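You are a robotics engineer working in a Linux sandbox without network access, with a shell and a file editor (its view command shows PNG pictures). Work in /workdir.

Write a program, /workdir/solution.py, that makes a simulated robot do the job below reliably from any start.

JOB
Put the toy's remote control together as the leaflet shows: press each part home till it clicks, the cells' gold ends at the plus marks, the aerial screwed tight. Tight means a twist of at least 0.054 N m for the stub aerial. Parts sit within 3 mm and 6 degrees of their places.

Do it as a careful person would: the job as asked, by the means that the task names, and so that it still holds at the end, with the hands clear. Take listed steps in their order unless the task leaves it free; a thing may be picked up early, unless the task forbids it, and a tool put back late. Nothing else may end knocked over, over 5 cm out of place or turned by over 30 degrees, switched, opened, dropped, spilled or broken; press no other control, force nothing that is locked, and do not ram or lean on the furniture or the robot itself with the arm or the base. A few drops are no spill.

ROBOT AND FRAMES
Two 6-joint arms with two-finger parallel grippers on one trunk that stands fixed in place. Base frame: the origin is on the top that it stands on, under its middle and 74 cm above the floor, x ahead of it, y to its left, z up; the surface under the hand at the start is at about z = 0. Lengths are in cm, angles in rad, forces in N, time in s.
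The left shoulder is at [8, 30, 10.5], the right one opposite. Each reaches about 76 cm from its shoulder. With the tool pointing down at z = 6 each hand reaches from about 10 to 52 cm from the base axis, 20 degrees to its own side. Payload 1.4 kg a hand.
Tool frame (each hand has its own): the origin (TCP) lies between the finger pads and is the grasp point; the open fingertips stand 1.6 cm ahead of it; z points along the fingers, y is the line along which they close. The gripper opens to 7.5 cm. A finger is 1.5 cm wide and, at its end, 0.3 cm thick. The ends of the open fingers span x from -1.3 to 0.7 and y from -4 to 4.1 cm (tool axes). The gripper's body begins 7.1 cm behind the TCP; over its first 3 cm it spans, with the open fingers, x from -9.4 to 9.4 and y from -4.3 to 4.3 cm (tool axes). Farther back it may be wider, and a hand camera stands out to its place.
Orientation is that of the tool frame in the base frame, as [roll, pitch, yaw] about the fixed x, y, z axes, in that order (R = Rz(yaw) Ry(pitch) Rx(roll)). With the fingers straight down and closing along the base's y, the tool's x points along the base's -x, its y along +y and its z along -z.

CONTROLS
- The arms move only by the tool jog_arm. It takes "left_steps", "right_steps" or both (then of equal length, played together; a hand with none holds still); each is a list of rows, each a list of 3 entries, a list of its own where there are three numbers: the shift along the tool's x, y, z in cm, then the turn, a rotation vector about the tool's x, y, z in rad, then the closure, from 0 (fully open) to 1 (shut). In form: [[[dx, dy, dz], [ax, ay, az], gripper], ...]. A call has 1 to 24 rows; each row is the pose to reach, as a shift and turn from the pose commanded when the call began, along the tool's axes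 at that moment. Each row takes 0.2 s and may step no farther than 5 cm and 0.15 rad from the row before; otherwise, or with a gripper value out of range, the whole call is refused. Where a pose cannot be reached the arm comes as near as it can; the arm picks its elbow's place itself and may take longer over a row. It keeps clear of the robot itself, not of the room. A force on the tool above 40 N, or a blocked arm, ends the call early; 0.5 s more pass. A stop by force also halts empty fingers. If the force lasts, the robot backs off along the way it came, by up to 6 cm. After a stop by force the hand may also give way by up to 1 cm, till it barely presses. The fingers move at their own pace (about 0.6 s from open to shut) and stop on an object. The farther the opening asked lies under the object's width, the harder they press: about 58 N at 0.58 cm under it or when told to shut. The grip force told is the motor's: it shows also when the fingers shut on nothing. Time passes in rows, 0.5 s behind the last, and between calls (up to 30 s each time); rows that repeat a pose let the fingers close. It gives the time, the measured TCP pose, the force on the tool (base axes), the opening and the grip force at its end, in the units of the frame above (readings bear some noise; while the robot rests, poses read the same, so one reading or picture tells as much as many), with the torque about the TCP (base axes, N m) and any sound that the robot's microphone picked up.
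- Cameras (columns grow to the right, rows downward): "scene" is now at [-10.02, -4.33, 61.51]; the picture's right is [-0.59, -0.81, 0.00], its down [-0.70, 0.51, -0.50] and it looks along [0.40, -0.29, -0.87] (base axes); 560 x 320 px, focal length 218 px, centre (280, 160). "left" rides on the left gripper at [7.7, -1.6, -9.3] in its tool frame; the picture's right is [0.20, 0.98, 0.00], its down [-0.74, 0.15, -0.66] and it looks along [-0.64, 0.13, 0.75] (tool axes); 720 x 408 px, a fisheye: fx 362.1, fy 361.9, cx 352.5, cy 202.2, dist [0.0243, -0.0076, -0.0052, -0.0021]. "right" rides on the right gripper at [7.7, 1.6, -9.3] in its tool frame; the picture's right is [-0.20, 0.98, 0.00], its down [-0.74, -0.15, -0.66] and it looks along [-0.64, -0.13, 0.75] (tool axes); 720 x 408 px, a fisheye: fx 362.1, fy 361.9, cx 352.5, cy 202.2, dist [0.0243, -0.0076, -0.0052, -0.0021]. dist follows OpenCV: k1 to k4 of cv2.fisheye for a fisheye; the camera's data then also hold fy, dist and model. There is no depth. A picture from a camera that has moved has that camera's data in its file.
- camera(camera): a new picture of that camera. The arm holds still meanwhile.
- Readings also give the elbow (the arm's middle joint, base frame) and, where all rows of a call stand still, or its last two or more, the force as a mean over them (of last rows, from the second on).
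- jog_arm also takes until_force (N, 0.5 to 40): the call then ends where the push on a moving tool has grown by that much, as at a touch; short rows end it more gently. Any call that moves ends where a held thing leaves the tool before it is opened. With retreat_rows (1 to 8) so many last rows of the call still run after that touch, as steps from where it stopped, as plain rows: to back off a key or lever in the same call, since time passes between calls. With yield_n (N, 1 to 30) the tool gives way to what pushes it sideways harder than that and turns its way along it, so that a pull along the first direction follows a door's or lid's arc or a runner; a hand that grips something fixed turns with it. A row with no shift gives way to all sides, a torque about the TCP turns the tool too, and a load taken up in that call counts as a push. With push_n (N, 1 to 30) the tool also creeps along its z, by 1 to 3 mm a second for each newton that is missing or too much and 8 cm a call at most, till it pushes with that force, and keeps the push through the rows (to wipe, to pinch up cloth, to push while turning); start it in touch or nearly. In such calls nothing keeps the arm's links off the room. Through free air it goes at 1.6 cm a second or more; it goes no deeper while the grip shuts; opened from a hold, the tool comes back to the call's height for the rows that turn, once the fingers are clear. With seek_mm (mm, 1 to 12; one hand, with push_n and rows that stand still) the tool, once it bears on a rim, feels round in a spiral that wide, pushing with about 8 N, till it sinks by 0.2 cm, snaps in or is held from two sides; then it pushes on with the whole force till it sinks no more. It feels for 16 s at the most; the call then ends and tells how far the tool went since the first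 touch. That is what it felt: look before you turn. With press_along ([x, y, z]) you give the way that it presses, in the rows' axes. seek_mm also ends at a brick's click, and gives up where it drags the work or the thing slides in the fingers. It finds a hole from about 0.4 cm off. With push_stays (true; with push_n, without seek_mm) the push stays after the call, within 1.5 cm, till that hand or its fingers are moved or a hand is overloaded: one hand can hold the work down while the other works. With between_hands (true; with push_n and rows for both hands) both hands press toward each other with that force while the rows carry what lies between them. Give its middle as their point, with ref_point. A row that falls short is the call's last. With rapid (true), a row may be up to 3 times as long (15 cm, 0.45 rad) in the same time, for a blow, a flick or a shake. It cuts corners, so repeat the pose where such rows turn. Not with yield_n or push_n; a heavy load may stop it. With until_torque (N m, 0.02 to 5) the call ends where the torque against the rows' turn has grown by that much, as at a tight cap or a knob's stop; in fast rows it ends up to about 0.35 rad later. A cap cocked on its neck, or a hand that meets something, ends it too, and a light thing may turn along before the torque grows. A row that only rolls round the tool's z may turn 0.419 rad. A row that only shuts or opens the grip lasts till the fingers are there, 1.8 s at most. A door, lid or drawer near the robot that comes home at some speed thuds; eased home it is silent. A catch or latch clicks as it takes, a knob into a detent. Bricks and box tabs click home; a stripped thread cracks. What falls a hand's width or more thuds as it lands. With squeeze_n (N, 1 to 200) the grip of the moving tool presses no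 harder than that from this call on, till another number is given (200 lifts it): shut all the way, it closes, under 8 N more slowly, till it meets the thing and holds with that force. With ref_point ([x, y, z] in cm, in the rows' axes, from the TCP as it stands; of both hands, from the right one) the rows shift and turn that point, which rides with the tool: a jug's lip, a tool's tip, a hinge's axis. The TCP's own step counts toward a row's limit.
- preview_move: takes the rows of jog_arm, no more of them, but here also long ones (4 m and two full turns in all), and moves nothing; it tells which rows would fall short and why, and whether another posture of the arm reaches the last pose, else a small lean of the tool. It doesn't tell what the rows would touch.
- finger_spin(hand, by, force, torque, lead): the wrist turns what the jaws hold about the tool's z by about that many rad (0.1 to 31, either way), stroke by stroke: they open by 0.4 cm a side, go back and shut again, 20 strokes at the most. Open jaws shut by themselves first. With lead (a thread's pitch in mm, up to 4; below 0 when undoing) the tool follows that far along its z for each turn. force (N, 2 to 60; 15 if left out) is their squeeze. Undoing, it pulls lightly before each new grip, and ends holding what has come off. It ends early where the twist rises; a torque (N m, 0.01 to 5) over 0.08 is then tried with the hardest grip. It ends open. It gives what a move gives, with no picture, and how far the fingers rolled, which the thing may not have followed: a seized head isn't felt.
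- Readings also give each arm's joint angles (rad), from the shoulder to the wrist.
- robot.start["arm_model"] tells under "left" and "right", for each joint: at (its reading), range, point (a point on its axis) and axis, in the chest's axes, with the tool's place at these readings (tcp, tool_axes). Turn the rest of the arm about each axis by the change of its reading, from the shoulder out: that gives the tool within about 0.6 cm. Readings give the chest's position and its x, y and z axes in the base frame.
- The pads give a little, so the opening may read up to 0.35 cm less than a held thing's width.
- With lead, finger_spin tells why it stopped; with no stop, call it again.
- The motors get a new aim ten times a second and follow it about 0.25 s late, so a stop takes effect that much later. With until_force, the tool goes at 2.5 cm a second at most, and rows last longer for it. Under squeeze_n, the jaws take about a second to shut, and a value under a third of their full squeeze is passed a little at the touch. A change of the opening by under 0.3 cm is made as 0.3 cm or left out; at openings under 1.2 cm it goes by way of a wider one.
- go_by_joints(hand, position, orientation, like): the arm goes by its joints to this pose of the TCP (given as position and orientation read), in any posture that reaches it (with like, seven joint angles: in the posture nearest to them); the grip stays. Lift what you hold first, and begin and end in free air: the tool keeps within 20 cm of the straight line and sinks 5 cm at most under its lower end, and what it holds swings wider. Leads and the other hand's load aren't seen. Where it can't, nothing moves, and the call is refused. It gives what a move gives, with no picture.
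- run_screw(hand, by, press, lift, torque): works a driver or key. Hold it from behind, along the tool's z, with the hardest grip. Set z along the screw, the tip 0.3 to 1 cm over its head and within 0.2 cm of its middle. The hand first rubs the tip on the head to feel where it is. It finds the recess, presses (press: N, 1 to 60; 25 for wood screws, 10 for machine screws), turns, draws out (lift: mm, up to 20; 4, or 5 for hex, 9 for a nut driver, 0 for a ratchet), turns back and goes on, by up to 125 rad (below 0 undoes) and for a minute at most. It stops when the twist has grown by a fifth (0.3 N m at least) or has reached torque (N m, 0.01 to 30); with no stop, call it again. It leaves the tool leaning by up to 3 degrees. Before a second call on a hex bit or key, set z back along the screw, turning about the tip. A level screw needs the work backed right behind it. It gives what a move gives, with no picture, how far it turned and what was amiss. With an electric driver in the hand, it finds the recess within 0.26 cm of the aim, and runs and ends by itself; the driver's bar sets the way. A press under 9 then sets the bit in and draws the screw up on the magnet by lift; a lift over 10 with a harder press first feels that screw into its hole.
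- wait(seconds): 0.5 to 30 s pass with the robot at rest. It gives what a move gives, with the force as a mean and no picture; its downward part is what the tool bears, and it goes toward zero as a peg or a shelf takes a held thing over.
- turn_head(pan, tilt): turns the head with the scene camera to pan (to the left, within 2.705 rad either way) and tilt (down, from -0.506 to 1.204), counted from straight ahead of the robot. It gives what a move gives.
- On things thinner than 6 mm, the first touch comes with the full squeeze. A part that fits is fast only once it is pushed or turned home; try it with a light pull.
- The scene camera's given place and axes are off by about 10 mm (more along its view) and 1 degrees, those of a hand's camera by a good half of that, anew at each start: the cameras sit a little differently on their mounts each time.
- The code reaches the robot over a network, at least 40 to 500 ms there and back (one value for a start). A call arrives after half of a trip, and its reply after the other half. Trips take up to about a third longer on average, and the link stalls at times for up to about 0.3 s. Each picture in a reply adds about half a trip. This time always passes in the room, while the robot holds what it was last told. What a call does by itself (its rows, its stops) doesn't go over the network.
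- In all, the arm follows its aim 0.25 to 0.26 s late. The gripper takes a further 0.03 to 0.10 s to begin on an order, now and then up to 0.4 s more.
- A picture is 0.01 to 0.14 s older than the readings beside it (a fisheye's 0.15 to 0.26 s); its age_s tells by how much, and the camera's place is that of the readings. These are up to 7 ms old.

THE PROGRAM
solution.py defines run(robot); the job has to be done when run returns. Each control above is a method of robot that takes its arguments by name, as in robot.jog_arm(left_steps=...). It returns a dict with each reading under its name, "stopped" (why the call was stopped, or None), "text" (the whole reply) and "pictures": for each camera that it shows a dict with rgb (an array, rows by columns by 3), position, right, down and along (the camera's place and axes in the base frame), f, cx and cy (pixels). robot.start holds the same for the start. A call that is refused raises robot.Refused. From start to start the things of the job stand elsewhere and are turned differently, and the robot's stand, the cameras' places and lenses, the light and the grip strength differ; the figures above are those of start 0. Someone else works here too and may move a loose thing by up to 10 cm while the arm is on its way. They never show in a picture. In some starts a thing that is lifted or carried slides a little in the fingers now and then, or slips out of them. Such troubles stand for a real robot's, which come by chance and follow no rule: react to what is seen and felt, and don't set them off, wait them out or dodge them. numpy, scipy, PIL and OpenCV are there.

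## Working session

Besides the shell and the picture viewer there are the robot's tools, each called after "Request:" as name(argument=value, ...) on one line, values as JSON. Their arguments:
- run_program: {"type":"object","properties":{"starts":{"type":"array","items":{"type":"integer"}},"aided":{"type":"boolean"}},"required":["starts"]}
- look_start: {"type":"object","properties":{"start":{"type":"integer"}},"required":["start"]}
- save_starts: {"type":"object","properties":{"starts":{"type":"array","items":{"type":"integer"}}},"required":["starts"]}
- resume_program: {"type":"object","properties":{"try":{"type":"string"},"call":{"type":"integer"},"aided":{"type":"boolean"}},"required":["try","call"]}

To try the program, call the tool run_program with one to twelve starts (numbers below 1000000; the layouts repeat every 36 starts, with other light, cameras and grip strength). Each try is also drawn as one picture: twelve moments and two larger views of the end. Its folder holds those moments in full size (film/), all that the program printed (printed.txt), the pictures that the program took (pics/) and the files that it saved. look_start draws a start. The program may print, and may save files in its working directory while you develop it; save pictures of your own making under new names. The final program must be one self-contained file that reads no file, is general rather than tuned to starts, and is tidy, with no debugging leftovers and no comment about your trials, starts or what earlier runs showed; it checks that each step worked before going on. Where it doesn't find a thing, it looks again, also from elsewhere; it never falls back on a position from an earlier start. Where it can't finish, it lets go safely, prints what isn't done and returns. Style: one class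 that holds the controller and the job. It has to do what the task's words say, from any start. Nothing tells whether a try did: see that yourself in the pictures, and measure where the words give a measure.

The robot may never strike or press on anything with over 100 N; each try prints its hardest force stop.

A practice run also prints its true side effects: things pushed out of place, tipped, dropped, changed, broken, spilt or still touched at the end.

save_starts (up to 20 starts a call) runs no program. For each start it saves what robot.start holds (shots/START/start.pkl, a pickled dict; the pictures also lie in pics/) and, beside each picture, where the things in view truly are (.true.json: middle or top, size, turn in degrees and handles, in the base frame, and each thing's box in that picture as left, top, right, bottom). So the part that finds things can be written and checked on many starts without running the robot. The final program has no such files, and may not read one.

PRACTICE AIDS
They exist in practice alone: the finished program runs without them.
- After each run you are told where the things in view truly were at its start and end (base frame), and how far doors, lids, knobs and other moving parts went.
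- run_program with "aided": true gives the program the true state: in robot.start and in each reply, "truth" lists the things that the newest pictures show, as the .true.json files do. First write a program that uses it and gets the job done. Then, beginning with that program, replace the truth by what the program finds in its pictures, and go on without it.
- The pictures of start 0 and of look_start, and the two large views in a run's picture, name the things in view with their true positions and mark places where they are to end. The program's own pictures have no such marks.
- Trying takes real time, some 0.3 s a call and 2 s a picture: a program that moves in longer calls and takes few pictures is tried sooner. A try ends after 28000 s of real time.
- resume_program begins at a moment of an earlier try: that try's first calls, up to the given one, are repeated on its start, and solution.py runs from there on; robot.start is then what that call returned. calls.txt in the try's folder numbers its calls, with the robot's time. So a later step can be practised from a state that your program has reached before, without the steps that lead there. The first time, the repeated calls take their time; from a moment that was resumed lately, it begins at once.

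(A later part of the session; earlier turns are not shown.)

```bash
cd /workdir; cat src/e_motion.py; cat dev/x.py; cat dev/devcls.py
```

```text
# ---------------------------------------------------------------- the controller and the job

TROUBLES = (RuntimeError, ValueError, cv2.error)


class Assembler:
    """Drives the two arms and does the job. A step that goes wrong raises RuntimeError."""

    def __init__(self, robot):
        self.robot = robot
        self.reading = robot.start
        self.random = np.random.default_rng(1)
        self.arms = {}
        for hand in HANDS:
            arm = self.arms[hand] = arm_of(robot.start["arm_model"][hand], np.array(robot.start["chest position"]))
            arm.hand, arm.closure, arm.held, arm.span, arm.caution, arm.trail = hand, 0.0, None, 0.0, 3.0, []
        self.things = [new_thing(name) for name in LARGE + SMALL]
        self.case, self.rest, self.face = self.things[:3]
        self.sightings, self.groups, self.plus = [], 0, np.zeros(2)
        self.clicked, self.latched = False, 0
        self.shunned, self.busy, self.station, self.thread = [], self.arms["right"], None, None
        self.stand = [(flat(-2, 0), (-5, -5, 0), (5, 5, 2.5)), (flat(-2, 0), (-5, -4.2, 0), (4.2, 4.2, 70))]
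        self.fences = [(flat(*arm.points[0, :2]), (-3.3, -10, 0), (3.3, 10, 6.4)) for arm in self.arms.values()]
        self.fences += [(T, np.add(low, 0.8), np.subtract(high, 0.8)) for T, low, high in self.stand]
        self.stand += [(flat(*arm.points[0, :2]), (-3.3, -width, 0), (3.3, width, height))
                       for arm in self.arms.values() for width, height in ((10, 0.35), (3.3, 5))]
        self.room = []

    # ------------------------------------------------------------ where the arms are

    def other(self, arm):
        return self.arms[HANDS[1 - HANDS.index(arm.hand)]]

    def joints(self, arm):
        """The true joint angles as far as they are known: the readings and the fitted offsets."""
        return backward(arm, shifted(tool_of(self.reading, arm.hand), arm.shift)) + arm.bias

    def tool(self, arm):
        return forward(arm, self.joints(arm))

    def opening(self, arm):
        return self.reading[arm.hand + "_opening"]

    def remote(self):
        """The case and what has been fitted to it."""
        return [self.case] + [t for t in self.things if t.seated is not None]

    def boxes(self, skip=()):
        """Boxes around the things that lie about; till the aerial is found, it may stand anywhere.

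        While a part is astray, each solid of the remote has a box of its own.
        """
        boxes, fine = [], any(t.astray for t in self.things)
        for t in self.things:
            if t.pose is not None and t.holder is None and not any(t is s for s in skip):
                apart = fine and (t is self.case or t.seated is not None)
                extents = [bounds([s]) for s in t.kind.solids] if apart else [(t.kind.low, t.kind.high)]
                boxes += [(t.pose, *extent) for extent in extents]
        unknown = any(t.name == "aerial" and t.pose is None for t in self.things)
        return boxes + [(flat(0, 0), (-99, -99, -9), (99, 99, 7))] * unknown

    def may_lie(self, spots):
        """Tells for each spot whether it is on the table and not taken up by the robot or the leaflet."""
        below = spots * (1, 1, 0) - 5 * EZ
        return (box_gaps(self.room, below) > -2) & (box_gaps([column(*box) for box in self.stand], below) > 0)

    def balls(self, arm, joints, opening=None):
        """Centres and radii of balls around the links and the gripper's body."""
        body, _ = hand_balls(arm.hand, self.opening(arm) if opening is None else opening)
        links, tools = arm_balls(arm, joints)
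        return np.concatenate([links, carry_all(tools, body[:, :3])], -2), np.r_[arm.radii, body[:, 3]]

    def clearance(self, arm, joints, opening=None, skip=(), load=True, partner=True):
        """Three gaps for each posture: of the whole arm from the room, of the fingers and load from the parts, and of
        the hand from the fences that the robot keeps around itself, which go by the joints' readings."""
        if len(joints) > 200:
            return np.hstack([self.clearance(arm, half, opening, skip, load, partner)
                              for half in np.array_split(joints, 2)])
        opening = self.opening(arm) if opening is None else opening
        joints = np.where(np.isnan(joints), arm.home, joints)
        centres, radii = self.balls(arm, joints, opening)
        body, tips = hand_balls(arm.hand, opening)
        gripper = np.vstack([body[4:], tips[::3]])
        as_read = carry_all(forward(arm, joints - arm.bias), gripper[:, :3]) - arm.shift
        fenced = (box_gaps(self.fences, as_read) - gripper[:, 3]).min(1)
        if load and arm.held is not None:
            part = arm.held.kind
            grid = lattice(np.eye(3), (part.high - part.low) / 2, (4, 1, 1)) + part.middle
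            tips = np.vstack([tips, np.c_[carry(arm.held.in_tool, grid), np.zeros(len(grid))]])
        ends = carry_all(forward(arm, joints), tips[:, :3])
        boxes = self.boxes(skip) + self.stand
        moving, sizes = np.concatenate([centres, ends], 1), np.r_[radii, tips[:, 3]]
        hand, upper = len(arm.radii), np.flatnonzero(arm.links < 2)
        gaps = [(box_gaps(self.room, moving) - sizes).min(1) - arm.caution,
                (np.minimum(box_gaps(boxes, centres[:, 3:]), centres[:, 3:, 2]) - radii[3:]).min(1),
                ball_gaps(moving[:, hand:], sizes[hand:], centres[:, upper], radii[upper]) + 0.3,
                (centres[:, hand - 1, :2] - arm.points[0, :2]) @ (1, 1j) * np.exp(-1j * joints[:, 0]) - 6]
        other = self.other(arm)
        others, other_radii = self.balls(other, self.joints(other))
        if partner:
            other_tips = hand_balls(other.hand, self.opening(other))[1][::3]
            others = np.vstack([others, carry(self.tool(other), other_tips[:, :3])])
            gaps.append(ball_gaps(moving, sizes, others, np.r_[other_radii, other_tips[:, 3]]) - 2.5 - other.caution)
        else:
            gaps.append(ball_gaps(moving, sizes, other.points[1] + np.outer((-1.5, 4, 9), EZ), np.full(3, 7.5)))
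        near = (np.minimum(box_gaps(boxes, ends), ends[..., 2] + (len(skip) > 0) * 9) - tips[:, 3]).min(1)
        return np.real(gaps).min(0), near - arm.caution, np.minimum(fenced, gaps[2])

    # ------------------------------------------------------------ moving

    def call(self, control, **arguments):
        try:
            reply = getattr(self.robot, control)(**arguments)
        except self.robot.Refused as refusal:
            raise RuntimeError(f"{control} was refused: {refusal}") from None
        if "left_position" in reply:
            self.reading = reply
        clicks = reply["text"].count("snap") + reply["text"].count("click")
        self.clicked |= clicks > 0
        self.latched += clicks - reply["text"].count("pop")
        return reply

    def steps(self, arm, rows):
        return {arm.hand + "_steps": [[row[:3].tolist(), row[3:].tolist(), arm.closure] for row in rows]}

    def empty(self, arm):
        return self.opening(arm) < arm.span / 2

    def jog(self, arm, rows, must_reach=False, **options):
        """Plays rows of twists along the tool's axes; tells whether they ran to their end."""
        reply = self.call("jog_arm", **self.steps(arm, rows), **options)
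        self.busy, short, lost = arm, "out of reach" in reply["text"], "left the tool" in str(reply["stopped"])
        for hand in self.arms.values():
            if hand.held is not None and hand.closure == 1 and (lost or self.empty(hand)):
                raise RuntimeError(f"the {hand.held.name} has slipped out")
        if short and must_reach:
            raise RuntimeError("a pose is out of reach")
        return not (short or reply["stopped"])

    def play(self, arm, path, stride=3.5, **options):
        """Follows a dense path of true joint angles that begins where the arm is."""
        poses = forward(arm, path - arm.bias)
        start, rows = poses[0], paced(poses, stride)
        while rows:
            if not self.jog(arm, [offset(start, row) for row in rows[:24]], **options):
                return False
            start, rows = rows[:24][-1], rows[24:]
        return True

    def move(self, arm, goal, stride=2.0, within=0.25, **options):
        """Moves the tool straight to a pose and corrects what the readings show it has missed."""
        for _ in range(4):
            miss = offset(self.tool(arm), goal)
            count = int(max(np.linalg.norm(miss[:3]), 20 * np.linalg.norm(miss[3:]))) + 1
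            path = backward(arm, glide(self.tool(arm), goal, count))
            if leeway(arm, path).min() < -0.01:
                raise RuntimeError("a pose is out of reach")
            if not self.play(arm, np.vstack([self.joints(arm), path]), stride, **options):
                return False
            miss = offset(self.tool(arm), goal)
            if np.linalg.norm(miss[:3]) < within and np.linalg.norm(miss[3:]) < 0.03:
                break
        return True

    def rise(self, arm, height, back=False):
        """Lifts the tool or draws it back by up to that much, as far as the arm reaches."""
        for _ in range(2):
            start = self.tool(arm)
            lifts = glide(start, within_reach(arm, withdrawn(start, height, back)), 12)
            count = int(np.cumprod(leeway(arm, backward(arm, lifts)) > 0).sum())
            if not count or self.move(arm, lifts[count - 1], within=0.6):
                return

    def route(self, arm, goal, margin):
        """A joint path to the goal that keeps clear, found among the arm's latest postures and random ones.

        For each bearing of the arm the postures with the most room are kept, since these lead through narrows.
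        """
        start = self.joints(arm)
        at_ends = self.clearance(arm, np.array([start, goal]))
        needs = [min(gaps.min() - 0.3, most) for gaps, most in zip(at_ends, margin)]

        def spare(postures):
            return np.min(np.transpose(self.clearance(arm, postures)) - needs, 1)

        def between(a, b):
            return np.linspace(a, b, int(np.max(abs(b - a) * (25, 25, 20, 12, 12, 8))) + 3)

        if spare(between(start, goal)).min() >= 0:
            return between(start, goal)
        shares = np.clip(self.random.uniform(-0.3, 1.3, (2500, 1)), 0, 1)
        scatter = self.random.normal(size=(2500, 6)) * self.random.uniform(0.1, 1, (2500, 1))
        nodes = start + shares * (goal - start) + scatter * (0.4, 0.5, 0.5, 0.4, 0.2, 0.6)
        nodes = np.vstack(arm.trail + [nodes[(leeway(arm, nodes) > 0.04) & (nodes[:, 2] > 0.7)]])
        gaps = spare(nodes)
        nodes, gaps, bearings = nodes[gaps >= 0], gaps[gaps >= 0], np.round(nodes[gaps >= 0, 0] / 0.15)
        ranks = ((bearings[:, None] == bearings) & (gaps[:, None] < gaps)).sum(1)
        nodes = np.vstack([start, goal, nodes[(ranks < 3) | (np.arange(len(nodes)) < 45)]])
        costs = np.linalg.norm((nodes[:, None] - nodes) * (1, 1, 1, 0.6, 0.6, 0.3), axis=2) + 0.1
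        checked = {}
        for _ in range(400):
            before = dijkstra(costs, indices=1, return_predecessors=True)[1]
            if before[0] < 0:
                break
            legs = [(0, before[0])]
            while legs[-1][1] != 1:
                legs.append((legs[-1][1], before[legs[-1][1]]))
            for a, b in legs:
                if (a, b) not in checked:
                    checked[a, b] = spare(between(nodes[a], nodes[b])).min() >= 0
                if not checked[a, b]:
                    costs[a, b] = costs[b, a] = 0
                    break
            else:
                return np.vstack([between(nodes[a], nodes[b]) for a, b in legs])
        return None

    def way(self, arm, goal):
        path = self.route(arm, goal, (3.0, 2.5, 3.2))
        return self.route(arm, goal, (1.2, 1.0, 1.5)) if path is None else path

    def go(self, arm, goal):
        """Takes the arm through free air to true joint angles."""
        for _ in range(3):
            path = self.way(arm, goal)
            if path is not None and self.play(arm, path):
                arm.trail = (list(path[::-4]) + arm.trail)[:20]
                return
            self.rise(arm, 2)
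        raise RuntimeError(f"the {arm.hand} arm finds no way")

    def make_room(self, arm, postures):
        """Folds the other arm away if it stands near any of these postures."""
        other = self.other(arm)
        centres, radii = self.balls(arm, np.asarray(postures))
        centres, radii = centres.reshape(-1, 3), np.tile(radii, len(centres))
        if other.held is not None or ball_gaps(*self.balls(other, self.joints(other)), centres, radii) > 9:
            return
        parks = np.array([(yaw, swing, bend, 1.0, PI / 2, 0) for yaw in np.arange(-1.4, 1.5, 0.2)
                          for swing, bend in ((-0.7, 2.1), (-0.3, 1.7), (0.0, 1.6))])
        room, near, _ = self.clearance(other, parks)
        gaps = np.minimum(ball_gaps(*self.balls(other, parks), centres, radii), 16)
        merits = gaps + 6 * np.minimum(room, 3) + 6 * np.minimum(near, 3) - 2 * abs(parks[:, 0])
        self.go(other, parks[merits.argmax()])

    def travel(self, arm, goal):
        joints = backward(arm, goal)
        if leeway(arm, joints) < 0:
            raise RuntimeError("a pose is out of reach")
        self.make_room(arm, np.linspace(self.joints(arm), joints, 4))
        self.go(arm, joints)

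    def set_opening(self, arm, opening):
        arm.closure = float(np.clip(1 - opening / 7.5, 0, 1))
        return self.jog(arm, [np.zeros(6)])

    def grip(self, arm, force):
        arm.closure = 1.0
        self.jog(arm, [np.zeros(6)], squeeze_n=force)
        self.jog(arm, [np.zeros(6)] * 2)
        arm.span = self.opening(arm)
def run(robot):
    d = make(robot); arm = d.busy; part = arm.held; spot = PLACES[9].pose[:3, 3]
    d.reading = robot.start
    d.let_go(arm, 0.45); d.state(arm, 'open')
    def check(tag, **k):
        r = d.lifts_case(arm, spot, **k); log(tag, r, d.truth_rel('cell'), [(t['foot_top_z'], t['tilt']) for t in d.truth if 'case' in t['name']]); d.state(arm, tag); return r
    if not check('first'): return
    if not check('again'): return
    if not check('back', back=True): return
    for rock in (0.1, 0.2):
        tool = d.tool(arm); tips = pose(carry(tool, TIP * EZ))
        for way in (1, -1, 1, -1, 0):
            d.move(arm, shifted(tips @ pose(turn=way * rock * tool[:3, 1]) @ inverse(tips) @ tool, 0.3 * EZ), within=0.5)
        d.state(arm, 'rocked')
        if not check('rock'): return


import pickle, time, traceback, os
np.set_printoptions(suppress=True, linewidth=200, precision=2)
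TN = {'remote control case': 'case', 'parts rest': 'rest', 'circuit board': 'board', 'lever switch': 'lying switch', 'horn button': 'button', 'radio module': 'module',
      'face cover': 'face cover', 'lever knob': 'knob', 'stub aerial': 'aerial', 'battery cell': 'cell', 'battery cover': 'battery cover'}
LOG = open('log.txt', 'w')
def log(*a):
    print(*a, file=LOG); LOG.flush()
def fmt(T): return np.r_[T[:3, 3], np.degrees(Rotation.from_matrix(T[:3, :3]).as_euler('xyz'))].round(2).tolist()
def tw(o): return f'{o[:3].round(2).tolist()} {np.degrees(o[3:]).round(1).tolist()}'
def freeze(d):
    idx = lambda x, L: None if x is None else [t is x for t in L].index(True)
    ts = [Rec(**dict(vars(t), kind=None, place=idx(t.place, PLACES))) for t in d.things]
    arms = {h: Rec(**dict(vars(a), held=idx(a.held, d.things))) for h, a in d.arms.items()}
    st = {k: v for k, v in vars(d).items() if k not in ('robot', 'things', 'case', 'rest', 'face', 'arms', 'picture', 'reading', 'shots', 'dropped')}
    st.update(things=ts, arms=arms, busy=d.busy.hand, reading={k: v for k, v in d.reading.items() if k not in ('pictures', 'arm_model')})
    return st
def thaw(d, st):
    vars(d).update(st)
    for t in d.things: t.kind = KINDS[t.name]; t.place = None if t.place is None else PLACES[t.place]
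    for a in d.arms.values(): a.held = None if a.held is None else d.things[a.held]
    d.case, d.rest, d.face = d.things[:3]; d.busy = d.arms[vars(d).get('busy', 'right')]; vars(d).setdefault('shunned', []); vars(d).setdefault('thread', None); vars(d).setdefault('station', d.case.pose)
    for t in d.things:
        for k, v in dict(handled=t.place is not None, tumbled=False, astray=False, pushes=0).items(): vars(t).setdefault(k, v)
    for a in d.arms.values(): vars(a).setdefault('span', d.opening(a) if a.held else 0); vars(a).setdefault('trail', [])
    for a in d.arms.values():
        if 'shift' not in vars(a):
            a.shift = np.zeros(3); e = np.diag(np.r_[OFFSETS, .15, .15, .2]); e[6:, :6] = -jacobian(a, a.home, a.tool[:3, 3])[:3] * OFFSETS; a.prior = e @ e.T; a.spread = np.diag(np.r_[np.zeros(6), [.01] * 3]) + np.pad(a.spread, (0, 3)); d.old = True
    if 'fences' not in vars(d):
        d.fences = [(flat(*arm.points[0, :2]), (-3.3, -10, 0), (3.3, 10, 6.4)) for arm in d.arms.values()] + [(T, np.add(low, 0.8), np.subtract(high, 0.8)) for T, low, high in d.stand[:2]]
    return d
class Enough(Exception): pass
class Dev(Assembler):
    resumed = False; limit = 1900; calls = 0; dropped = None; truth = []; pressing = False; pressed = -9; step = 0; skipping = 0; stop_after = 99
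    def call(self, control, **a):
        if self.calls > self.limit: raise Enough()
        try: r = super().call(control, **a)
        finally: self.calls += 1
        if control == 'camera':
            self.picture = r['pictures'][a['camera']]; self.truth = r.get('truth', [])
            if self.dropped is not None and self.dropped.pose is not None:
                c = [t for t in self.truth if TN.get(t['name'], '#').endswith(upright(self.dropped.name)) and np.linalg.norm(self.dropped.pose[:2, 3] - t['centre'][:2]) < 12]
                if c: log('   LANDED', [(t['centre'], t['foot_top_z'], t['yaw'], t['tilt']) for t in c]); self.dropped = None
        else:
            extra = [l for l in r['text'].split('\n') if not l.startswith(('t:', 'stops so far', 'left_', 'right_', 'chest', 'head', 'left joints', 'right joints'))]
            if extra or r['stopped']: log('   !!', f'c{self.calls}', r['stopped'], extra)
        return r
    def grip(self, arm, force):
        super().grip(arm, force); r = self.reading; self.gripped = r['t']; log('   grip', f'c{self.calls}', self.opening(arm), r[arm.hand + '_gripper_force'], r[arm.hand + '_ft_force']); return r
    def snap(self, arm):
        shot = super().snap(arm); shot.n = self.calls
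        pickle.dump(dict(picture=dict(self.picture, rgb=None), hand=arm.hand,  state=freeze(self)), open(f'snap{self.calls:03d}.pkl', 'wb'))
        return shot
    def terr(self, thing):
        c = [t for t in self.truth if TN.get(t['name'], '#').endswith(upright(thing.name))]
        if not c: return ''
        mid = carry(thing.pose, (thing.kind.high + thing.kind.low) / 2)
        t = min(c, key=lambda t: np.linalg.norm(mid[:2] - t['centre'][:2])); e = mid[:2] - t['centre'][:2]
        return f'e{np.linalg.norm(e):.1f}' + (' WRONG' if np.linalg.norm(e) > 3 and thing.name not in LARGE or np.linalg.norm(e) > 5 else '')
    def locate(self, shot, thing, *a, **k):
        t0 = time.process_time(); r = super().locate(shot, thing, *a, **k)
        if r is not None or thing.pose is not None:
            log(f' loc {shot.n} {shot.arm.hand[0]} {thing.name}', None if r is None else f'q{r.quality:.2f} s{r.score:.2f} n{r.count} {fmt(thing.pose)} {self.terr(thing)}', f'{time.process_time() - t0:.1f}s')
        if r is not None: pickle.dump((thing.name, [t.name for t in self.things if t.fast] if thing is self.case else None, r.pose), open(f'fit{shot.n:03d}.pkl', 'ab'))
        return r
    def measure_held(self, shot, *a, **k):
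        r = super().measure_held(shot, *a, **k); p = shot.arm.held
        log(f' held {shot.n} {p.name} {a} q{r.quality:.2f} s{r.score:.2f} n{r.count} d', tw(np.kron(np.eye(2), p.in_tool[:3, :3]) @ offset(p.in_tool, shot.arm.mount @ r.pose)), 'open', self.opening(shot.arm))
        pickle.dump((p.name, None, r.pose), open(f'fit{shot.n:03d}.pkl', 'ab'))
        return r
    def sticks(self, arm):
        r = super().sticks(arm); log('   sticks', r, self.truth_rel(arm.held.name)); return r
    def sits(self, part, seat):
        r = super().sits(part, seat); log('   sits', r, self.truth_rel(part.name)); return r
    def truth_rel(self, name):
        c = [t for t in self.truth if t['name'] == 'remote control case']
        if not c: return None
        C = inverse(flat(*c[0]['centre'][:2], 0, np.radians(c[0]['yaw'])))
        out = [(carry(C, t['centre']).round(2).tolist(), t['foot_top_z'], round(float(wrap(t['yaw'] - c[0]['yaw'], 360))), t['tilt']) for t in self.truth if TN.get(t['name'], '').endswith(upright(name))]
        return [o for o in out if np.linalg.norm(o[0][:2]) < 8]
    def get(self, name, k=0): return [t for t in self.things if t.name == name][k]
    def trace(self, what, value):
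        log('  ', what, f'c{self.calls}', tw(value) if isinstance(value, np.ndarray) and value.shape == (6,) else str(value).replace('np.float64', '').replace('array', ''))
        if what == 'TROUBLE' and 'slipped' in str(value):
            arm = [a for a in self.arms.values() if a.held][0]; self.dropped = arm.held; log('   SLIP', arm.held.name, fmt(self.tool(arm) @ arm.held.in_tool), 'since grip', round(self.reading['t'] - self.gripped, 1))
        if what == 'TROUBLE' and len(self.shunned) >= 7: raise Enough()
        if what == 'TROUBLE':
            log('      at', ' < '.join(f'{f.name}:{f.lineno}' for f in traceback.extract_tb(value.__traceback__)[::-1] if f.name not in ('attempt',)))
    def tune(self, arm):
        super().tune(arm); log('   bias', f'c{self.calls}', np.degrees(arm.bias).round(1), arm.shift.round(1), np.degrees(np.sqrt(np.diag(arm.spread)[:6])).round(2))
    def state(self, arm, tag):
        r = self.reading; h = arm.hand
        rel = inverse(self.case.pose) @ self.tool(arm) @ arm.held.in_tool if arm.held else inverse(self.case.pose) @ self.tool(arm) @ pose((0, 0, TIP))
        log('  ', tag, f'c{self.calls}', *np.round(fmt(rel), 2), 'F', *r[h + '_ft_force'], 'o', r[h + '_opening'])
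    def compare(self, arm, seat, *a):
        m = super().compare(arm, seat, *a)
        if self.pressed == self.calls - 1: self.state(arm, 'TAP'); log('      truth', self.truth_rel(arm.held.name))
        return m
    def shove(self, *a):
        super().shove(*a); self.call('camera', camera=self.busy.hand); log('   shoved', f'c{self.calls}', self.busy.hand, self.truth_rel('battery cover'))
    def regrip(self, arm):
        super().regrip(arm); log('   regrip', self.truth_rel('aerial'), fmt(self.case.pose))
    def checkpoint(self):
        pickle.dump(freeze(self), open(f'state{self.calls}.pkl', 'wb'))
    def touch(self, arm, *a, **k):
        r = super().touch(arm, *a, **k); self.pressed = self.calls; self.state(arm, f'touch'); return r
    def press(self, arm, *a, **k):
        self.pressing = True
        try: return super().press(arm, *a, **k)
        finally: self.pressing = False; self.pressed = self.calls
    def jog(self, arm, *a, **k):
        r = super().jog(arm, *a, **k)
        if self.pressing: self.state(arm, 'press')
        return r
    def attempt(self, step, *a):
        if step.__name__ == 'press_again':
            if self.step > self.stop_after or self.resumed: return
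            if self.latched != a[1]: log('   AGAIN', self.latched, a[1], f'c{self.calls}')
            return super().attempt(step, *a)
        if self.skipping: self.skipping -= 1; return
        self.resumed = False
        if self.step > self.stop_after: return
        self.checkpoint(); c, t0 = self.calls, time.process_time(); name = a[0].name if a and hasattr(a[0], 'name') else step.__name__
        log('STEP', self.step, name, 'CHECKPOINT', self.calls)
        super().attempt(step, *a); self.step += 1
        log('DONE', name, f'calls {self.calls - c} cpu {time.process_time() - t0:.0f} t {self.reading["t"]:.0f}', self.truth_rel(name) if a and hasattr(a[0], 'name') else '')
        if self.step > 10: log('   ALSO', self.truth_rel('face cover'), self.truth_rel('knob'), [(t['foot_top_z'], t['tilt']) for t in self.truth if t['name'] == 'remote control case'])
STATE = None
def make(robot):
    if STATE is None: return Dev(robot)
    import base64, zlib
    key = lambda s: sum(np.abs(np.subtract(s['reading'][h + '_position'], robot.start[h + '_position'])).sum() for h in HANDS) if 'left_position' in robot.start else abs(s['reading']['t'] - robot.start.get('t', 0))
    d = thaw(Dev.__new__(Dev), min([pickle.loads(zlib.decompress(base64.b64decode(s))) for s in STATE], key=key)); d.robot = robot; d.skipping = d.step; d.resumed = True; vars(d).setdefault('latched', sum(t.fast and t.place.spot is not None for t in d.things))
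    return d
def run(robot, stop_after=99):
    d = make(robot); d.stop_after = stop_after
    try: d.work()
    except Enough: log('ENOUGH'); print('ENOUGH')
    except Exception: log(traceback.format_exc()); print('CRASH')
    log('END', d.calls)
```

```bash
cd /workdir; cat src/g_plan.py; sed -n 1,140p src/b_parts.py
```

```text
    # ------------------------------------------------------------ planning

    def awkwardness(self, arm, tools, opening, skip, lift=4.5, back=False):
        """What it costs to come to each tool pose, from above or along the fingers; infinite where that can't be done.

        Poses like those in which the present step has gone wrong cost more. The fingers may brush what lies beside a
        part that is astray.
        """
        stack = np.stack([withdrawn(tools, distance, back) for distance in (0, lift / 3, lift)])
        joints = backward(arm, stack)
        slack = leeway(arm, joints).min(0)
        costs = np.where(slack > 0.03, 4 * np.maximum(0.2 - slack, 0), np.inf)
        able = np.isfinite(costs)
        if able.any():
            room, near, fenced = [gaps.reshape(3, -1).min(0) for gaps in self.clearance(
                arm, joints[:, able].reshape(-1, 6), opening, skip, load=False, partner=False)]
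            least = -0.6 if any(t.astray for t in skip) else 0.08
            crowding = 0.5 * np.maximum(3.2 - room, 0) ** 2 + 2.5 * np.maximum(2 - fenced, 0)
            crowding += 2 * np.maximum(0.6 - near, 0) + 12 * np.maximum(-near, 0)
            costs[able] += np.where((room > 0.7) & (near > least) & (fenced > -1), crowding, np.inf)
        for hand, tool in self.shunned:
            costs += (hand == arm.hand) * np.exp(-(((tools - tool) / (0.6, 0.6, 0.6, 10)) ** 2).sum((1, 2)))
        return costs

    def pick_options(self, thing):
        """For each arm and hold: the cost of taking a thing where it lies, the opening and the tool's pose on it.

        The more often the step has gone wrong, the more of the choice is left to chance.
        """
        holds = GRASPS[thing.name]
        wide, narrow = np.minimum(holds[0].width + np.array([holds[0].spare, 0.75]), 7.5)
        support = self.support(thing, thing.pose[:2, 3])
        skip = [thing, self.rest] if support.raised else [thing]
        styles = [(wide, 0, 0, 0), (narrow, 0, 0, 0.4), (narrow, 0.7, 0, 3), (narrow, -0.7, 0, 3)]
        if thing.astray:
            styles += [(narrow, slant, lift, 0.5 + 3 * lift) for slant in (0, 0.3, -0.3) for lift in (0, 0.2)]
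        costs, openings, approaches = [], [], []
        for opening, slant, lift, extra in styles:
            sink = 0.1 * (thing.name == "cell" and not support.firm)
            tools = shifted(np.array([slanted(hold, slant, opening) for hold in holds]), (lift - sink) * EZ)
            extra = extra + self.random.uniform(0, 0.6 * len(self.shunned), len(tools))
            costs.append([self.awkwardness(arm, thing.pose @ tools, opening, skip, thing.kind.lift, not support.raised)
                          + extra for arm in self.arms.values()])
            openings.append(opening)
            approaches.append(tools)
        best = np.argmin(costs, 0)
        return Rec(costs=np.min(costs, 0) + [hold.cost for hold in holds],
                   openings=np.array(openings)[best] + [hold.width - holds[0].width for hold in holds],
                   approaches=np.array(approaches)[best, np.arange(len(holds))])

    def place_costs(self, thing, goals, skip=(), suits=None):
        """For each goal, arm and hold: the cost of setting a thing there; suits rates the tool poses for an arm."""
        holds = GRASPS[thing.name]
        tools = (np.asarray(goals)[:, None] @ np.array([hold.tool for hold in holds])).reshape(-1, 4, 4)
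        costs = []
        for arm in self.arms.values():
            extra = suits(arm, tools) if suits else np.zeros(len(tools))
            able = np.isfinite(extra)
            extra[able] += self.awkwardness(arm, tools[able], holds[0].width + 0.6, [thing, *skip])
            costs.append(extra.reshape(len(goals), -1))
        return np.stack(costs, 1)

    def plan(self, thing, picks, places):
        """The cheapest way to take a thing straight to one of the goals that the costs of places are for."""
        totals = picks.costs + places
        goal, arm, hold = np.unravel_index(totals.argmin(), totals.shape)
        return Rec(arm=self.arms[HANDS[arm]], hold=GRASPS[thing.name][hold], goal=goal, cost=totals.min(),
                   pick=(arm, hold), opening=picks.openings[arm, hold], approach=picks.approaches[arm, hold])

    def allowed(self, thing, plan):
        """Close to the robot itself, asks it whether the arm may come to the planned hold."""
        arm, back = plan.arm, not self.support(thing, thing.pose[:2, 3]).raised
        joints = backward(arm, np.array([withdrawn(thing.pose @ plan.approach, distance, back)
                                         for distance in (thing.kind.lift, 2.2, -0.2)]))
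        if self.clearance(arm, joints, plan.opening)[2].min() > 4:
            return True
        self.set_opening(arm, plan.opening)
        self.make_room(arm, np.linspace(self.joints(arm), joints[0], 4))
        path = self.way(arm, joints[0])
        if path is None:
            return False
        poses = forward(arm, np.vstack([path[np.linspace(0, len(path) - 1, 16).astype(int)], joints[1:]]) - arm.bias)
        reply = self.call("preview_move", **self.steps(arm, [offset(poses[0], row) for row in poses[1:]]))
        return "every row is in reach" in reply["text"]

    def free_spots(self, thing, near=(24, 0), margin=2.5):
        """Spots on the bare table, the best first, each as the poses in which the thing has room there."""
        grid = lattice(np.eye(3), (14, 44, 0), (7, 22, 0)) + (26, 0, 0)
        poses = np.array([[flat(x, y, thing.kind.stand, yaw) for yaw in ROUND] for x, y, _ in grid])
        body = lattice(np.eye(3), (thing.kind.high - thing.kind.low) / 2, (4, 1, 0)) + thing.kind.middle
        points = carry_all(poses, body) * (1, 1, 0)
        gaps = box_gaps([column(*box) for box in self.boxes([thing]) + self.room + self.stand], points).min(-1)
        costs = np.linalg.norm(grid[:, :2] - near, axis=1) + 2 * np.maximum(margin + 3 - gaps.max(1), 0)
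        return [poses[k][gaps[k] > margin] for k in np.argsort(costs) if gaps[k].max() > margin]

    def relay(self, thing, picks, onward):
        """The best plan for setting a thing down where a hand can take it on; onward are the costs from there."""
        plans, tried = [], []
        for poses in self.free_spots(thing):
            if len(tried) == 14 or plans and plans[0].cost < 0.4 * len(tried) + 2 + picks.costs.min():
                break
            if all(np.linalg.norm(poses[0][:2, 3] - spot) > 5 for spot in tried):
                tried.append(poses[0][:2, 3])
                there = self.place_costs(thing, poses)
                further = (there + onward + [hold.cost for hold in GRASPS[thing.name]]).min((1, 2))
                plan = self.plan(thing, picks, there + np.minimum(further, 20)[:, None, None])
                plan.spot = poses[plan.goal]
                plans = sorted(plans + [plan], key=lambda p: p.cost)
        if not plans or not np.isfinite(plans[0].cost):
            raise RuntimeError(f"no hand can take the {thing.name}")
        return plans[0]

    def choose(self, thing, places, patience):
        """The plan for the next pick: straight to a goal, or else to a spot on the table."""
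        picks = self.pick_options(thing)
        for _ in range(25):
            plan = self.plan(thing, picks, places)
            plan.spot = None
            if plan.cost >= places.min() + patience or not self.support(thing, thing.pose[:2, 3]).firm:
                plan = self.relay(thing, picks, places.min(0))
            self.trace("plan", (thing.name, plan.arm.hand, plan.cost, places.min(), None if plan.spot is None else plan.spot[:2, 3]))
            if self.allowed(thing, plan):
                return plan
            picks.costs[plan.pick] = np.inf
        raise RuntimeError(f"no hand may take the {thing.name}")

    def fetch(self, thing, goals, skip=(), suits=None, extra=0.0):
        """Takes a thing so that it can be brought to one of the goals, by way of the table if need be."""
        name, places = thing.name, self.place_costs(thing, goals, skip, suits) + np.reshape(extra, (-1, 1, 1))
        if not np.isfinite(places.min()):
            raise RuntimeError(f"no hand reaches the place for the {name}")
        for patience in (2.5, 5, 50, 50):
            plan = self.choose(thing, places, patience)
            self.pick(thing, plan)
            if plan.spot is None:
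                return plan
            self.set_down(plan.arm, plan.spot)
            self.find(thing)
            if thing.name != name:
                break
        raise RuntimeError(f"the {name} can't be taken to its place")


# ---------------------------------------------------------------- the parts

TABLE, NAVY, PALE, DARK, RED, ORANGE, SKY, GREEN, GOLD, STEEL = range(10)

# Each colour against the table's: brightness, red over green, blue over green (as logs), spread of the hue.
TONES = [(TABLE, 0.05, 0.0, 0.0, 0.05), (TABLE, -0.3, 0.0, 0.0, 0.05), (TABLE, -0.65, -0.03, -0.02, 0.05),
         (NAVY, -0.6, 0.1, 0.54, 0.1), (NAVY, -1.0, -0.02, 0.48, 0.11), (NAVY, -1.55, -0.03, 0.62, 0.15),
         (PALE, 0.4, 0.33, 0.12, 0.07), (PALE, 0.0, 0.29, 0.1, 0.07), (PALE, -0.3, 0.26, 0.08, 0.06),
         (DARK, -0.85, 0.3, 0.13, 0.08), (DARK, -1.3, 0.17, 0.07, 0.1), (DARK, -1.9, 0.3, 0.0, 0.16),
         (RED, -0.55, 1.45, 0.0, 0.2), (RED, -0.9, 1.2, 0.02, 0.18),
         (ORANGE, -0.2, 0.96, -0.59, 0.15), (ORANGE, -0.8, 0.79, -0.46, 0.15), (ORANGE, -1.3, 0.8, -0.4, 0.15),
         (SKY, -0.13, -0.45, 0.49, 0.14), (SKY, -0.7, -0.6, 0.42, 0.14),
         (GREEN, -0.62, -0.6, -0.33, 0.1), (GREEN, -1.1, -0.62, -0.32, 0.1),
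         (GREEN, -0.62, -0.27, -0.17, 0.07), (GREEN, -1.0, -0.33, -0.2, 0.07),
         (GOLD, -0.25, 0.47, -0.9, 0.2), (GOLD, -0.7, 0.25, -0.8, 0.2), (GOLD, 0.2, 0.45, -0.5, 0.12)]

BOARD_ROW, CELL_ROW, STUD = 1.15, -1.905, 6.86
RIM, CELL_RADIUS, CELL_TILT, REST_TOP = 1.15, 0.69, 0.15, 0.6
TIP, TIP_X, GIVE = 1.6, 0.16, 0.027


def disc(x, y, radius, z, tag=DARK):
    return rod(x, y, radius, z, z + 0.005, tag)


def case_solids():
    solids = [block(0, 0, 14.9, 6.1, 0, 0.25, NAVY), block(0, -0.74, 14, 0.24, 0, RIM, NAVY),
              rod(0, BOARD_ROW, 0.29, 0.25, 1.17, NAVY), rod(STUD, BOARD_ROW, 0.19, RIM, 3.38, PALE),
              rod(-STUD, BOARD_ROW, 0.2, RIM, 1.62, NAVY)]
    for side in (1, -1):
        solids += [block(side * 6.865, 0, 1.27, 6.2, 0, RIM, NAVY), block(0, side * 2.982, 12.46, 0.236, 0, RIM, NAVY),
                   rod(side * 5.62, BOARD_ROW, 0.4, 0.25, 1.17, NAVY),
                   rod(side * 5.62, BOARD_ROW, 0.18, 1.17, 1.7, NAVY),
                   rod(side * STUD, CELL_ROW, 0.2, RIM, 1.62, NAVY),
                   block(side * 2.81, CELL_ROW, 3.04, 1.24, 0.25, 0.26, PALE)]
        for x in (1.0, 4.62):
            solids.append(block(side * x, CELL_ROW, 0.42, 2.0, 0.25, 0.63, NAVY))
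            solids += [block(side * x, CELL_ROW + y, 0.42, 0.25, 0.25, RIM, NAVY) for y in (0.875, -0.875)]
    for x in (-5.61, 0, 5.61):
        tab = block(x, CELL_ROW, 0.54, 1.0, 0.25, 1.58, NAVY)
        solids += [tab, loft(tab.high, block(x, CELL_ROW, 0.08, 1.0, 0, 1.74, PALE).high, PALE)]
    return solids


def board_solids():
    """The sides of the can and of the pins mirror the board, so only their tops show pale."""
    solids = [block(0, 0, 12.2, 2.9, 0, 0.16, GREEN), block(1.9, 0, 1.62, 1.79, 0.16, 1.07, GREEN),
              block(1.9, 0, 1.62, 1.79, 1.07, 1.08, PALE), rod(0, 0, 0.2, 0.16, 0.63, DARK)]
    for side in (1, -1):
        pins = [(-1.9, side * 0.7)] + [(side * 4.1 + x, y) for x in (0.5, -0.5) for y in (0.5, -0.5)]
        solids += [disc(side * 5.6, 0, 0.19, 0.16)] + [disc(x, y, 0.125, 0.7, PALE) for x, y in pins]
    return solids


def switch_solids(upper_face):
    """Bare metal looks pale or dark as the light falls; only a face that is turned up is always pale."""
    return [upper_face, block(0, 0, 2, 2, 0, 0.9, STEEL), rod(0, 0, 0.51, 0.9, 1.21, DARK, 0.23),
            rod(0, 0, 0.2, 1.21, 2.66, STEEL)]


def face_solids():
    solids = [block(0, 0, 15, 3.8, 0, 1.44, ORANGE), disc(6.83, 0, 0.27, 1.44)]
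    solids += [disc(x, 0, 0.62, 1.44) for x in (-4.1, 0, 4.1)]
    for side in (1, -1):
        arrow = side * np.array([(1.51, 0), (1.02, 0.26), (1.02, -0.26)])
        solids += [prism(arrow + (4.1, 0), 1.44, 1.445, DARK), prism(arrow[:, ::-1] - (4.1, 0), 1.44, 1.445, DARK)]
    return solids


def aerial_solids():
    return [rod(0, 0, 0.666, 0, 1.34, DARK), rod(0, 0, 0.666, 1.34, 1.89, DARK, 0.35),
            rod(0, 0, 0.317, 1.89, 6.48, DARK, 0.228), rod(0, 0, 0.224, 6.48, 6.58, RED, 0.324),
            rod(0, 0, 0.324, 6.58, 6.95, RED), rod(0, 0, 0.324, 6.95, 7.2, RED, 0.18)]


def cell_solids():
    return moved(pose(turn=PI / 2 * EY), [rod(0, 0, 0.68, -2.5, 0.86, GREEN), rod(0, 0, 0.695, 0.86, 2.5, GOLD)])


def finger_solids(opening):
    """Both fingers in the tool's frame; each ring is z, the far x, the inner y and the outer y."""
    rings = [(1.44, -0.4, -0.02, 0.275), (-1.21, -2.87, 0.08, 0.74), (-6.16, -6.7, 0.39, 2.8)]
    solids = []
    for side in (1, -1):
        loops = [[(x, side * (opening / 2 + y), z)
                  for x, y in ((0.72, inner), (0.72, outer), (far, outer), (far, inner))]
                 for z, far, inner, outer in rings]
        solids += [loft(a, b, DARK) for a, b in zip(loops, loops[1:])]
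    return solids


def kind(solids, colours, period=2 * PI, stand=0.0):
    """A kind of part: it looks the same after a turn by period (0: any), and stand is its z when on the table."""
    low, high = bounds(solids)
    return Rec(solids=solids, colours=colours, period=period, stand=stand, low=low, high=high, middle=(low + high) / 2,
               lift=max(4.5, high[2] + 1), frame=np.eye(4))


KINDS = {
    "case": kind(case_solids(), [NAVY, ORANGE]),
    "rest": kind([block(0, 0, 16, 12.4, REST_TOP - 0.02, REST_TOP, PALE)], [PALE], PI),
    "board": kind(board_solids(), [GREEN]),
    "switch": kind(switch_solids(block(0, 0, 2, 2, 0.9, 0.902, PALE)), [PALE], PI / 2),
    "button": kind([rod(0, 0, 0.815, 0, 0.54, RED), rod(0, 0, 0.58, 0.54, 1.58, RED),
                    rod(0, 0, 0.58, 1.58, 1.8, RED, 0.46)], [RED], 0),
    "module": kind([block(0, 0, 1.3, 2.6, 0, 0.87, SKY)], [SKY], PI),
    "face cover": kind(face_solids(), [ORANGE]),
    "knob": kind([rod(0, 0, 0.75, 0, 0.97, DARK), rod(0, 0, 0.75, 0.97, 1.17, STEEL, 0.61)], [DARK], 0),
    "aerial": kind(aerial_solids(), [DARK], 0),
    "cell": kind(cell_solids(), [GREEN, GOLD], stand=CELL_RADIUS),
    "battery cover": kind([block(0, 0, 15, 2.35, 0, 1.19, NAVY)], [NAVY], PI),
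}
KINDS["case"].high[2] = 1.75
SURE, LEVEL = 1.05, 0.05
LARGE = ["case", "rest", "face cover", "battery cover"]
SMALL = ["board", "aerial", "module", "button"] + 2 * ["cell", "lying switch", "knob"]


def new_thing(name):
    """A thing with its pose in the base frame, in_tool while a hand holds it and seated once it is put in the case.

    It is fast when it is known to sit home. One that has tumbled may lie in any way; if it has been handled, even
    astray, on top of something else. Sightings of one group show it at one and the same spot, and trust rates the best
    of these.
    """
    return Rec(name=name, kind=KINDS[name], pose=None, trust=0.0, group=None, holder=None, in_tool=None, anchor=None,
               place=None, seated=None, fast=False, handled=False, tumbled=False, astray=False, pushes=0)


def may_lean(thing):
    return thing.astray and thing.kind.high[0] > 5


def upright(name):
    return name.replace("lying ", "").replace("propped ", "").replace("upturned ", "")


def reshape(thing, name, astray=False):
```

```bash
cd /workdir; grep -n "STEP" runs/089_start264/log.txt; awk '/STEP 13 /,/STEP 14 /' runs/089_start264/log.txt | cut -c1-190 | tail -70; cat runs/090_start264/log.txt | cut -c1-200
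```

```text
1:STEP 0 calibrate_camera CHECKPOINT 0
3:STEP 1 calibrate_camera CHECKPOINT 1
5:STEP 2 survey CHECKPOINT 2
26:STEP 3 take_stock CHECKPOINT 40
53:STEP 4 settle_case CHECKPOINT 49
57:STEP 5 board CHECKPOINT 52
97:STEP 6 switch CHECKPOINT 97
162:STEP 7 switch CHECKPOINT 185
208:STEP 8 button CHECKPOINT 269
263:STEP 9 module CHECKPOINT 317
301:STEP 10 face cover CHECKPOINT 356
343:STEP 11 knob CHECKPOINT 397
377:STEP 12 knob CHECKPOINT 435
446:STEP 13 aerial CHECKPOINT 491
521:STEP 14 cell CHECKPOINT 743
662:STEP 15 cell CHECKPOINT 994
   floor c502 -0.15244382937761958
   grip c506 1.25 57.1 [0.0, 0.0, 0.3]
   hold c506 [-0.11, -0.0, 0.03] [0.0, -0.2, -0.0]
 loc 510 l case q0.85 s0.59 n1377 [22.31, -2.8, 0.06, 0.18, -0.75, -150.31] e0.6 0.2s
 held 510 aerial () q0.82 s0.78 n119 d [0.05, -0.0, -0.02] [0.0, 0.9, 0.1] open 1.25
   miss c510 [0.16, -0.22, 0.3] [0.8, 0.2, 0.4]
 loc 512 l case q0.84 s0.61 n1411 [22.34, -2.88, 0.07, 0.04, -0.52, -150.42] e0.6 0.2s
 held 512 aerial () q0.75 s0.78 n110 d [0.0, -0.0, 0.0] [0.0, 0.0, -0.0] open 1.25
   miss c512 [0.02, 0.17, -0.21] [0.7, 0.3, 0.3]
 loc 514 l case q0.81 s0.60 n1444 [22.36, -2.88, 0.04, -0.05, -0.62, -150.37] e0.5 0.2s
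 held 514 aerial () q0.79 s0.79 n113 d [0.0, -0.0, -0.0] [0.0, 0.0, 0.0] open 1.25
   miss c514 [0.04, -0.06, 0.36] [-0.5, -0.2, 0.1]
   touch c516 6.63 0.85 3.42 -0.32 -0.14 149.87 F 0.7 -1.5 4.5 o 1.25
 loc 517 l case q0.82 s0.60 n1427 [22.46, -2.79, 0.01, -0.14, -0.58, -150.09] e0.4 0.2s
 held 517 aerial () q0.76 s0.77 n107 d [0.0, -0.0, 0.0] [0.0, 0.0, -0.0] open 1.25
   miss c517 [-0.08, 0.31, 0.46] [-0.4, -0.1, -0.4]
   TAP c517 6.77 0.84 3.46 -0.41 -0.12 149.62 F 0.7 -1.5 4.5 o 1.25
      truth [([6.73, 0.85, 7.0], [3.4, 10.6], 91, 0)]
   touch c519 6.81 1.24 2.99 -0.25 -0.08 149.63 F 0.2 -0.6 4.3 o 1.25
 loc 520 l case q0.81 s0.61 n1415 [22.44, -2.78, 0.04, -0.27, -0.6, -150.29] e0.5 0.2s
 held 520 aerial () q0.73 s0.78 n109 d [0.0, -0.0, -0.01] [0.1, 0.1, 0.0] open 1.25
   miss c520 [0.12, -0.07, -0.02] [-0.3, -0.0, -0.2]
   TAP c520 6.79 1.27 2.98 -0.33 -0.0 149.79 F 0.2 -0.6 4.3 o 1.25
      truth [([6.79, 1.16, 6.6], [3.0, 10.2], 91, 0)]
   press c521 6.75 1.27 2.88 -0.25 -0.19 149.92 F -0.1 -1.0 12.1 o 1.25
   press c522 6.77 1.26 2.97 -0.49 -0.03 150.08 F -0.5 1.2 1.1 o 1.25
   pull c526 ((-0.02), [(0.82), (0.24)])
   sticks True [([6.79, 1.16, 7.9], [4.3, 11.5], 91, 0)]
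 loc 543 l case q0.77 s0.66 n1597 [22.57, -2.73, 0.1, 0.17, -0.9, -151.51] e0.4 0.4s
   grip c546 1.25 56.9 [-0.1, -0.5, 0.2]
   regrip [([6.72, 1.19, 6.5], [2.9, 10.1], -45, 0)] [22.57, -2.73, 0.1, 0.17, -0.9, -151.51]
 loc 554 l case q0.76 s0.67 n1587 [22.47, -2.78, 0.11, -0.13, -1.1, -151.71] e0.6 0.4s
   grip c559 1.25 56.5 [0.0, -0.2, 0.6]
   regrip [([6.81, 1.14, 6.5], [2.9, 10.1], 178, 0)] [22.47, -2.78, 0.11, -0.13, -1.1, -151.71]
 loc 566 l case q0.76 s0.66 n1604 [22.57, -2.79, 0.09, -0.07, -0.83, -151.81] e0.5 0.4s
   grip c569 1.25 56.8 [-0.1, -1.0, 0.2]
   regrip [([6.79, 1.26, 6.5], [2.9, 10.1], 42, 0)] [22.57, -2.79, 0.09, -0.07, -0.83, -151.81]
 loc 576 l case q0.78 s0.69 n1638 [22.49, -2.89, 0.14, 0.04, -0.76, -152.16] e0.6 0.3s
   grip c580 1.29 57.1 [-0.5, -0.4, 1.9]
   regrip [([6.79, 1.26, 6.5], [2.9, 10.1], -95, 0)] [22.49, -2.89, 0.14, 0.04, -0.76, -152.16]
 loc 587 l case q0.79 s0.66 n1640 [22.54, -2.85, 0.1, 0.01, -0.7, -152.23] e0.6 0.3s
   grip c591 1.29 56.8 [-0.8, -0.5, 0.4]
   regrip [([6.79, 1.26, 6.4], [2.8, 10.0], 128, 0)] [22.54, -2.85, 0.1, 0.01, -0.7, -152.23]
 loc 598 l case q0.78 s0.67 n1631 [22.57, -2.82, 0.09, 0.18, -0.72, -152.32] e0.5 0.3s
   grip c603 1.25 56.6 [-1.1, 0.1, 1.8]
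   regrip [([6.74, 1.17, 6.4], [2.8, 10.0], -9, 0)] [22.57, -2.82, 0.09, 0.18, -0.72, -152.32]
 loc 610 l case q0.80 s0.69 n1693 [22.57, -2.76, 0.1, 0.22, -0.58, -152.62] e0.6 0.4s
   grip c614 1.25 56.8 [-0.6, 1.0, 0.0]
   regrip [([6.87, 1.21, 6.4], [2.8, 10.0], -146, 0)] [22.57, -2.76, 0.1, 0.22, -0.58, -152.62]
 loc 630 l case q0.79 s0.68 n1651 [22.65, -2.77, 0.05, 0.37, -0.47, -152.69] e0.6 0.4s
   grip c635 1.25 57.5 [-0.7, 0.0, -0.4]
   regrip [([6.83, 1.13, 6.3], [2.7, 9.9], 76, 0)] [22.65, -2.77, 0.05, 0.37, -0.47, -152.69]
 loc 650 l case q0.81 s0.68 n1669 [22.76, -2.74, 0.04, 0.32, -0.36, -152.79] e0.5 0.4s
   grip c653 1.29 56.6 [1.0, 0.0, -0.3]
   regrip [([6.81, 1.25, 6.3], [2.7, 9.9], -61, 0)] [22.76, -2.74, 0.04, 0.32, -0.36, -152.79]
 loc 668 l case q0.79 s0.69 n1664 [22.76, -2.73, 0.05, 0.47, -0.36, -153.0] e0.5 0.4s
   grip c672 1.29 57.5 [0.1, -2.1, 0.3]
   regrip [([6.81, 1.25, 6.3], [2.7, 9.9], 162, 0)] [22.76, -2.73, 0.05, 0.47, -0.36, -153.0]
 loc 688 l case q0.78 s0.66 n1631 [22.86, -2.74, 0.06, 0.46, -0.24, -152.86] e0.4 0.3s
   grip c692 1.29 56.7 [0.0, 0.5, 0.2]
   regrip [([6.81, 1.25, 6.3], [2.7, 9.9], 119, 0)] [22.86, -2.74, 0.06, 0.46, -0.24, -152.86]
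   free c692 [ 0.01 -0.    0.01  0.    0.02]
   twist c702 0.038
   twist c711 0.061
   twist c720 0.061
   twist c729 0.061
   twist c738 0.168
DONE aerial calls 252 cpu 11 t 1159 [([6.81, 1.25, 6.3], [2.7, 9.9], 119, 0)]
   ALSO [([-0.08, 1.16, 1.9], [1.2, 2.7], 0, 0)] [([-4.15, 1.1, 3.9], [3.3, 4.5], 178, 0), ([4.08, 1.18, 3.9], [3.3, 4.5], 60, 0)] [([0.0, 3.4], 0)]
STEP 14 cell CHECKPOINT 743
   open c772 2.77 -1.88 1.02 -171.26 2.83 0.5 F -1.0 0.9 0.9 o 2.32
   pull c777 ((1.29), [(0.15), (0.76)])
first False [([2.86, -1.97, 1.8], [0.9, 2.7], -1, 5)] [([0.0, 3.4], 0)]
   first c777 2.8 -1.94 2.36 -171.09 2.71 0.55 F 0.2 -0.9 0.4 o 2.32
```

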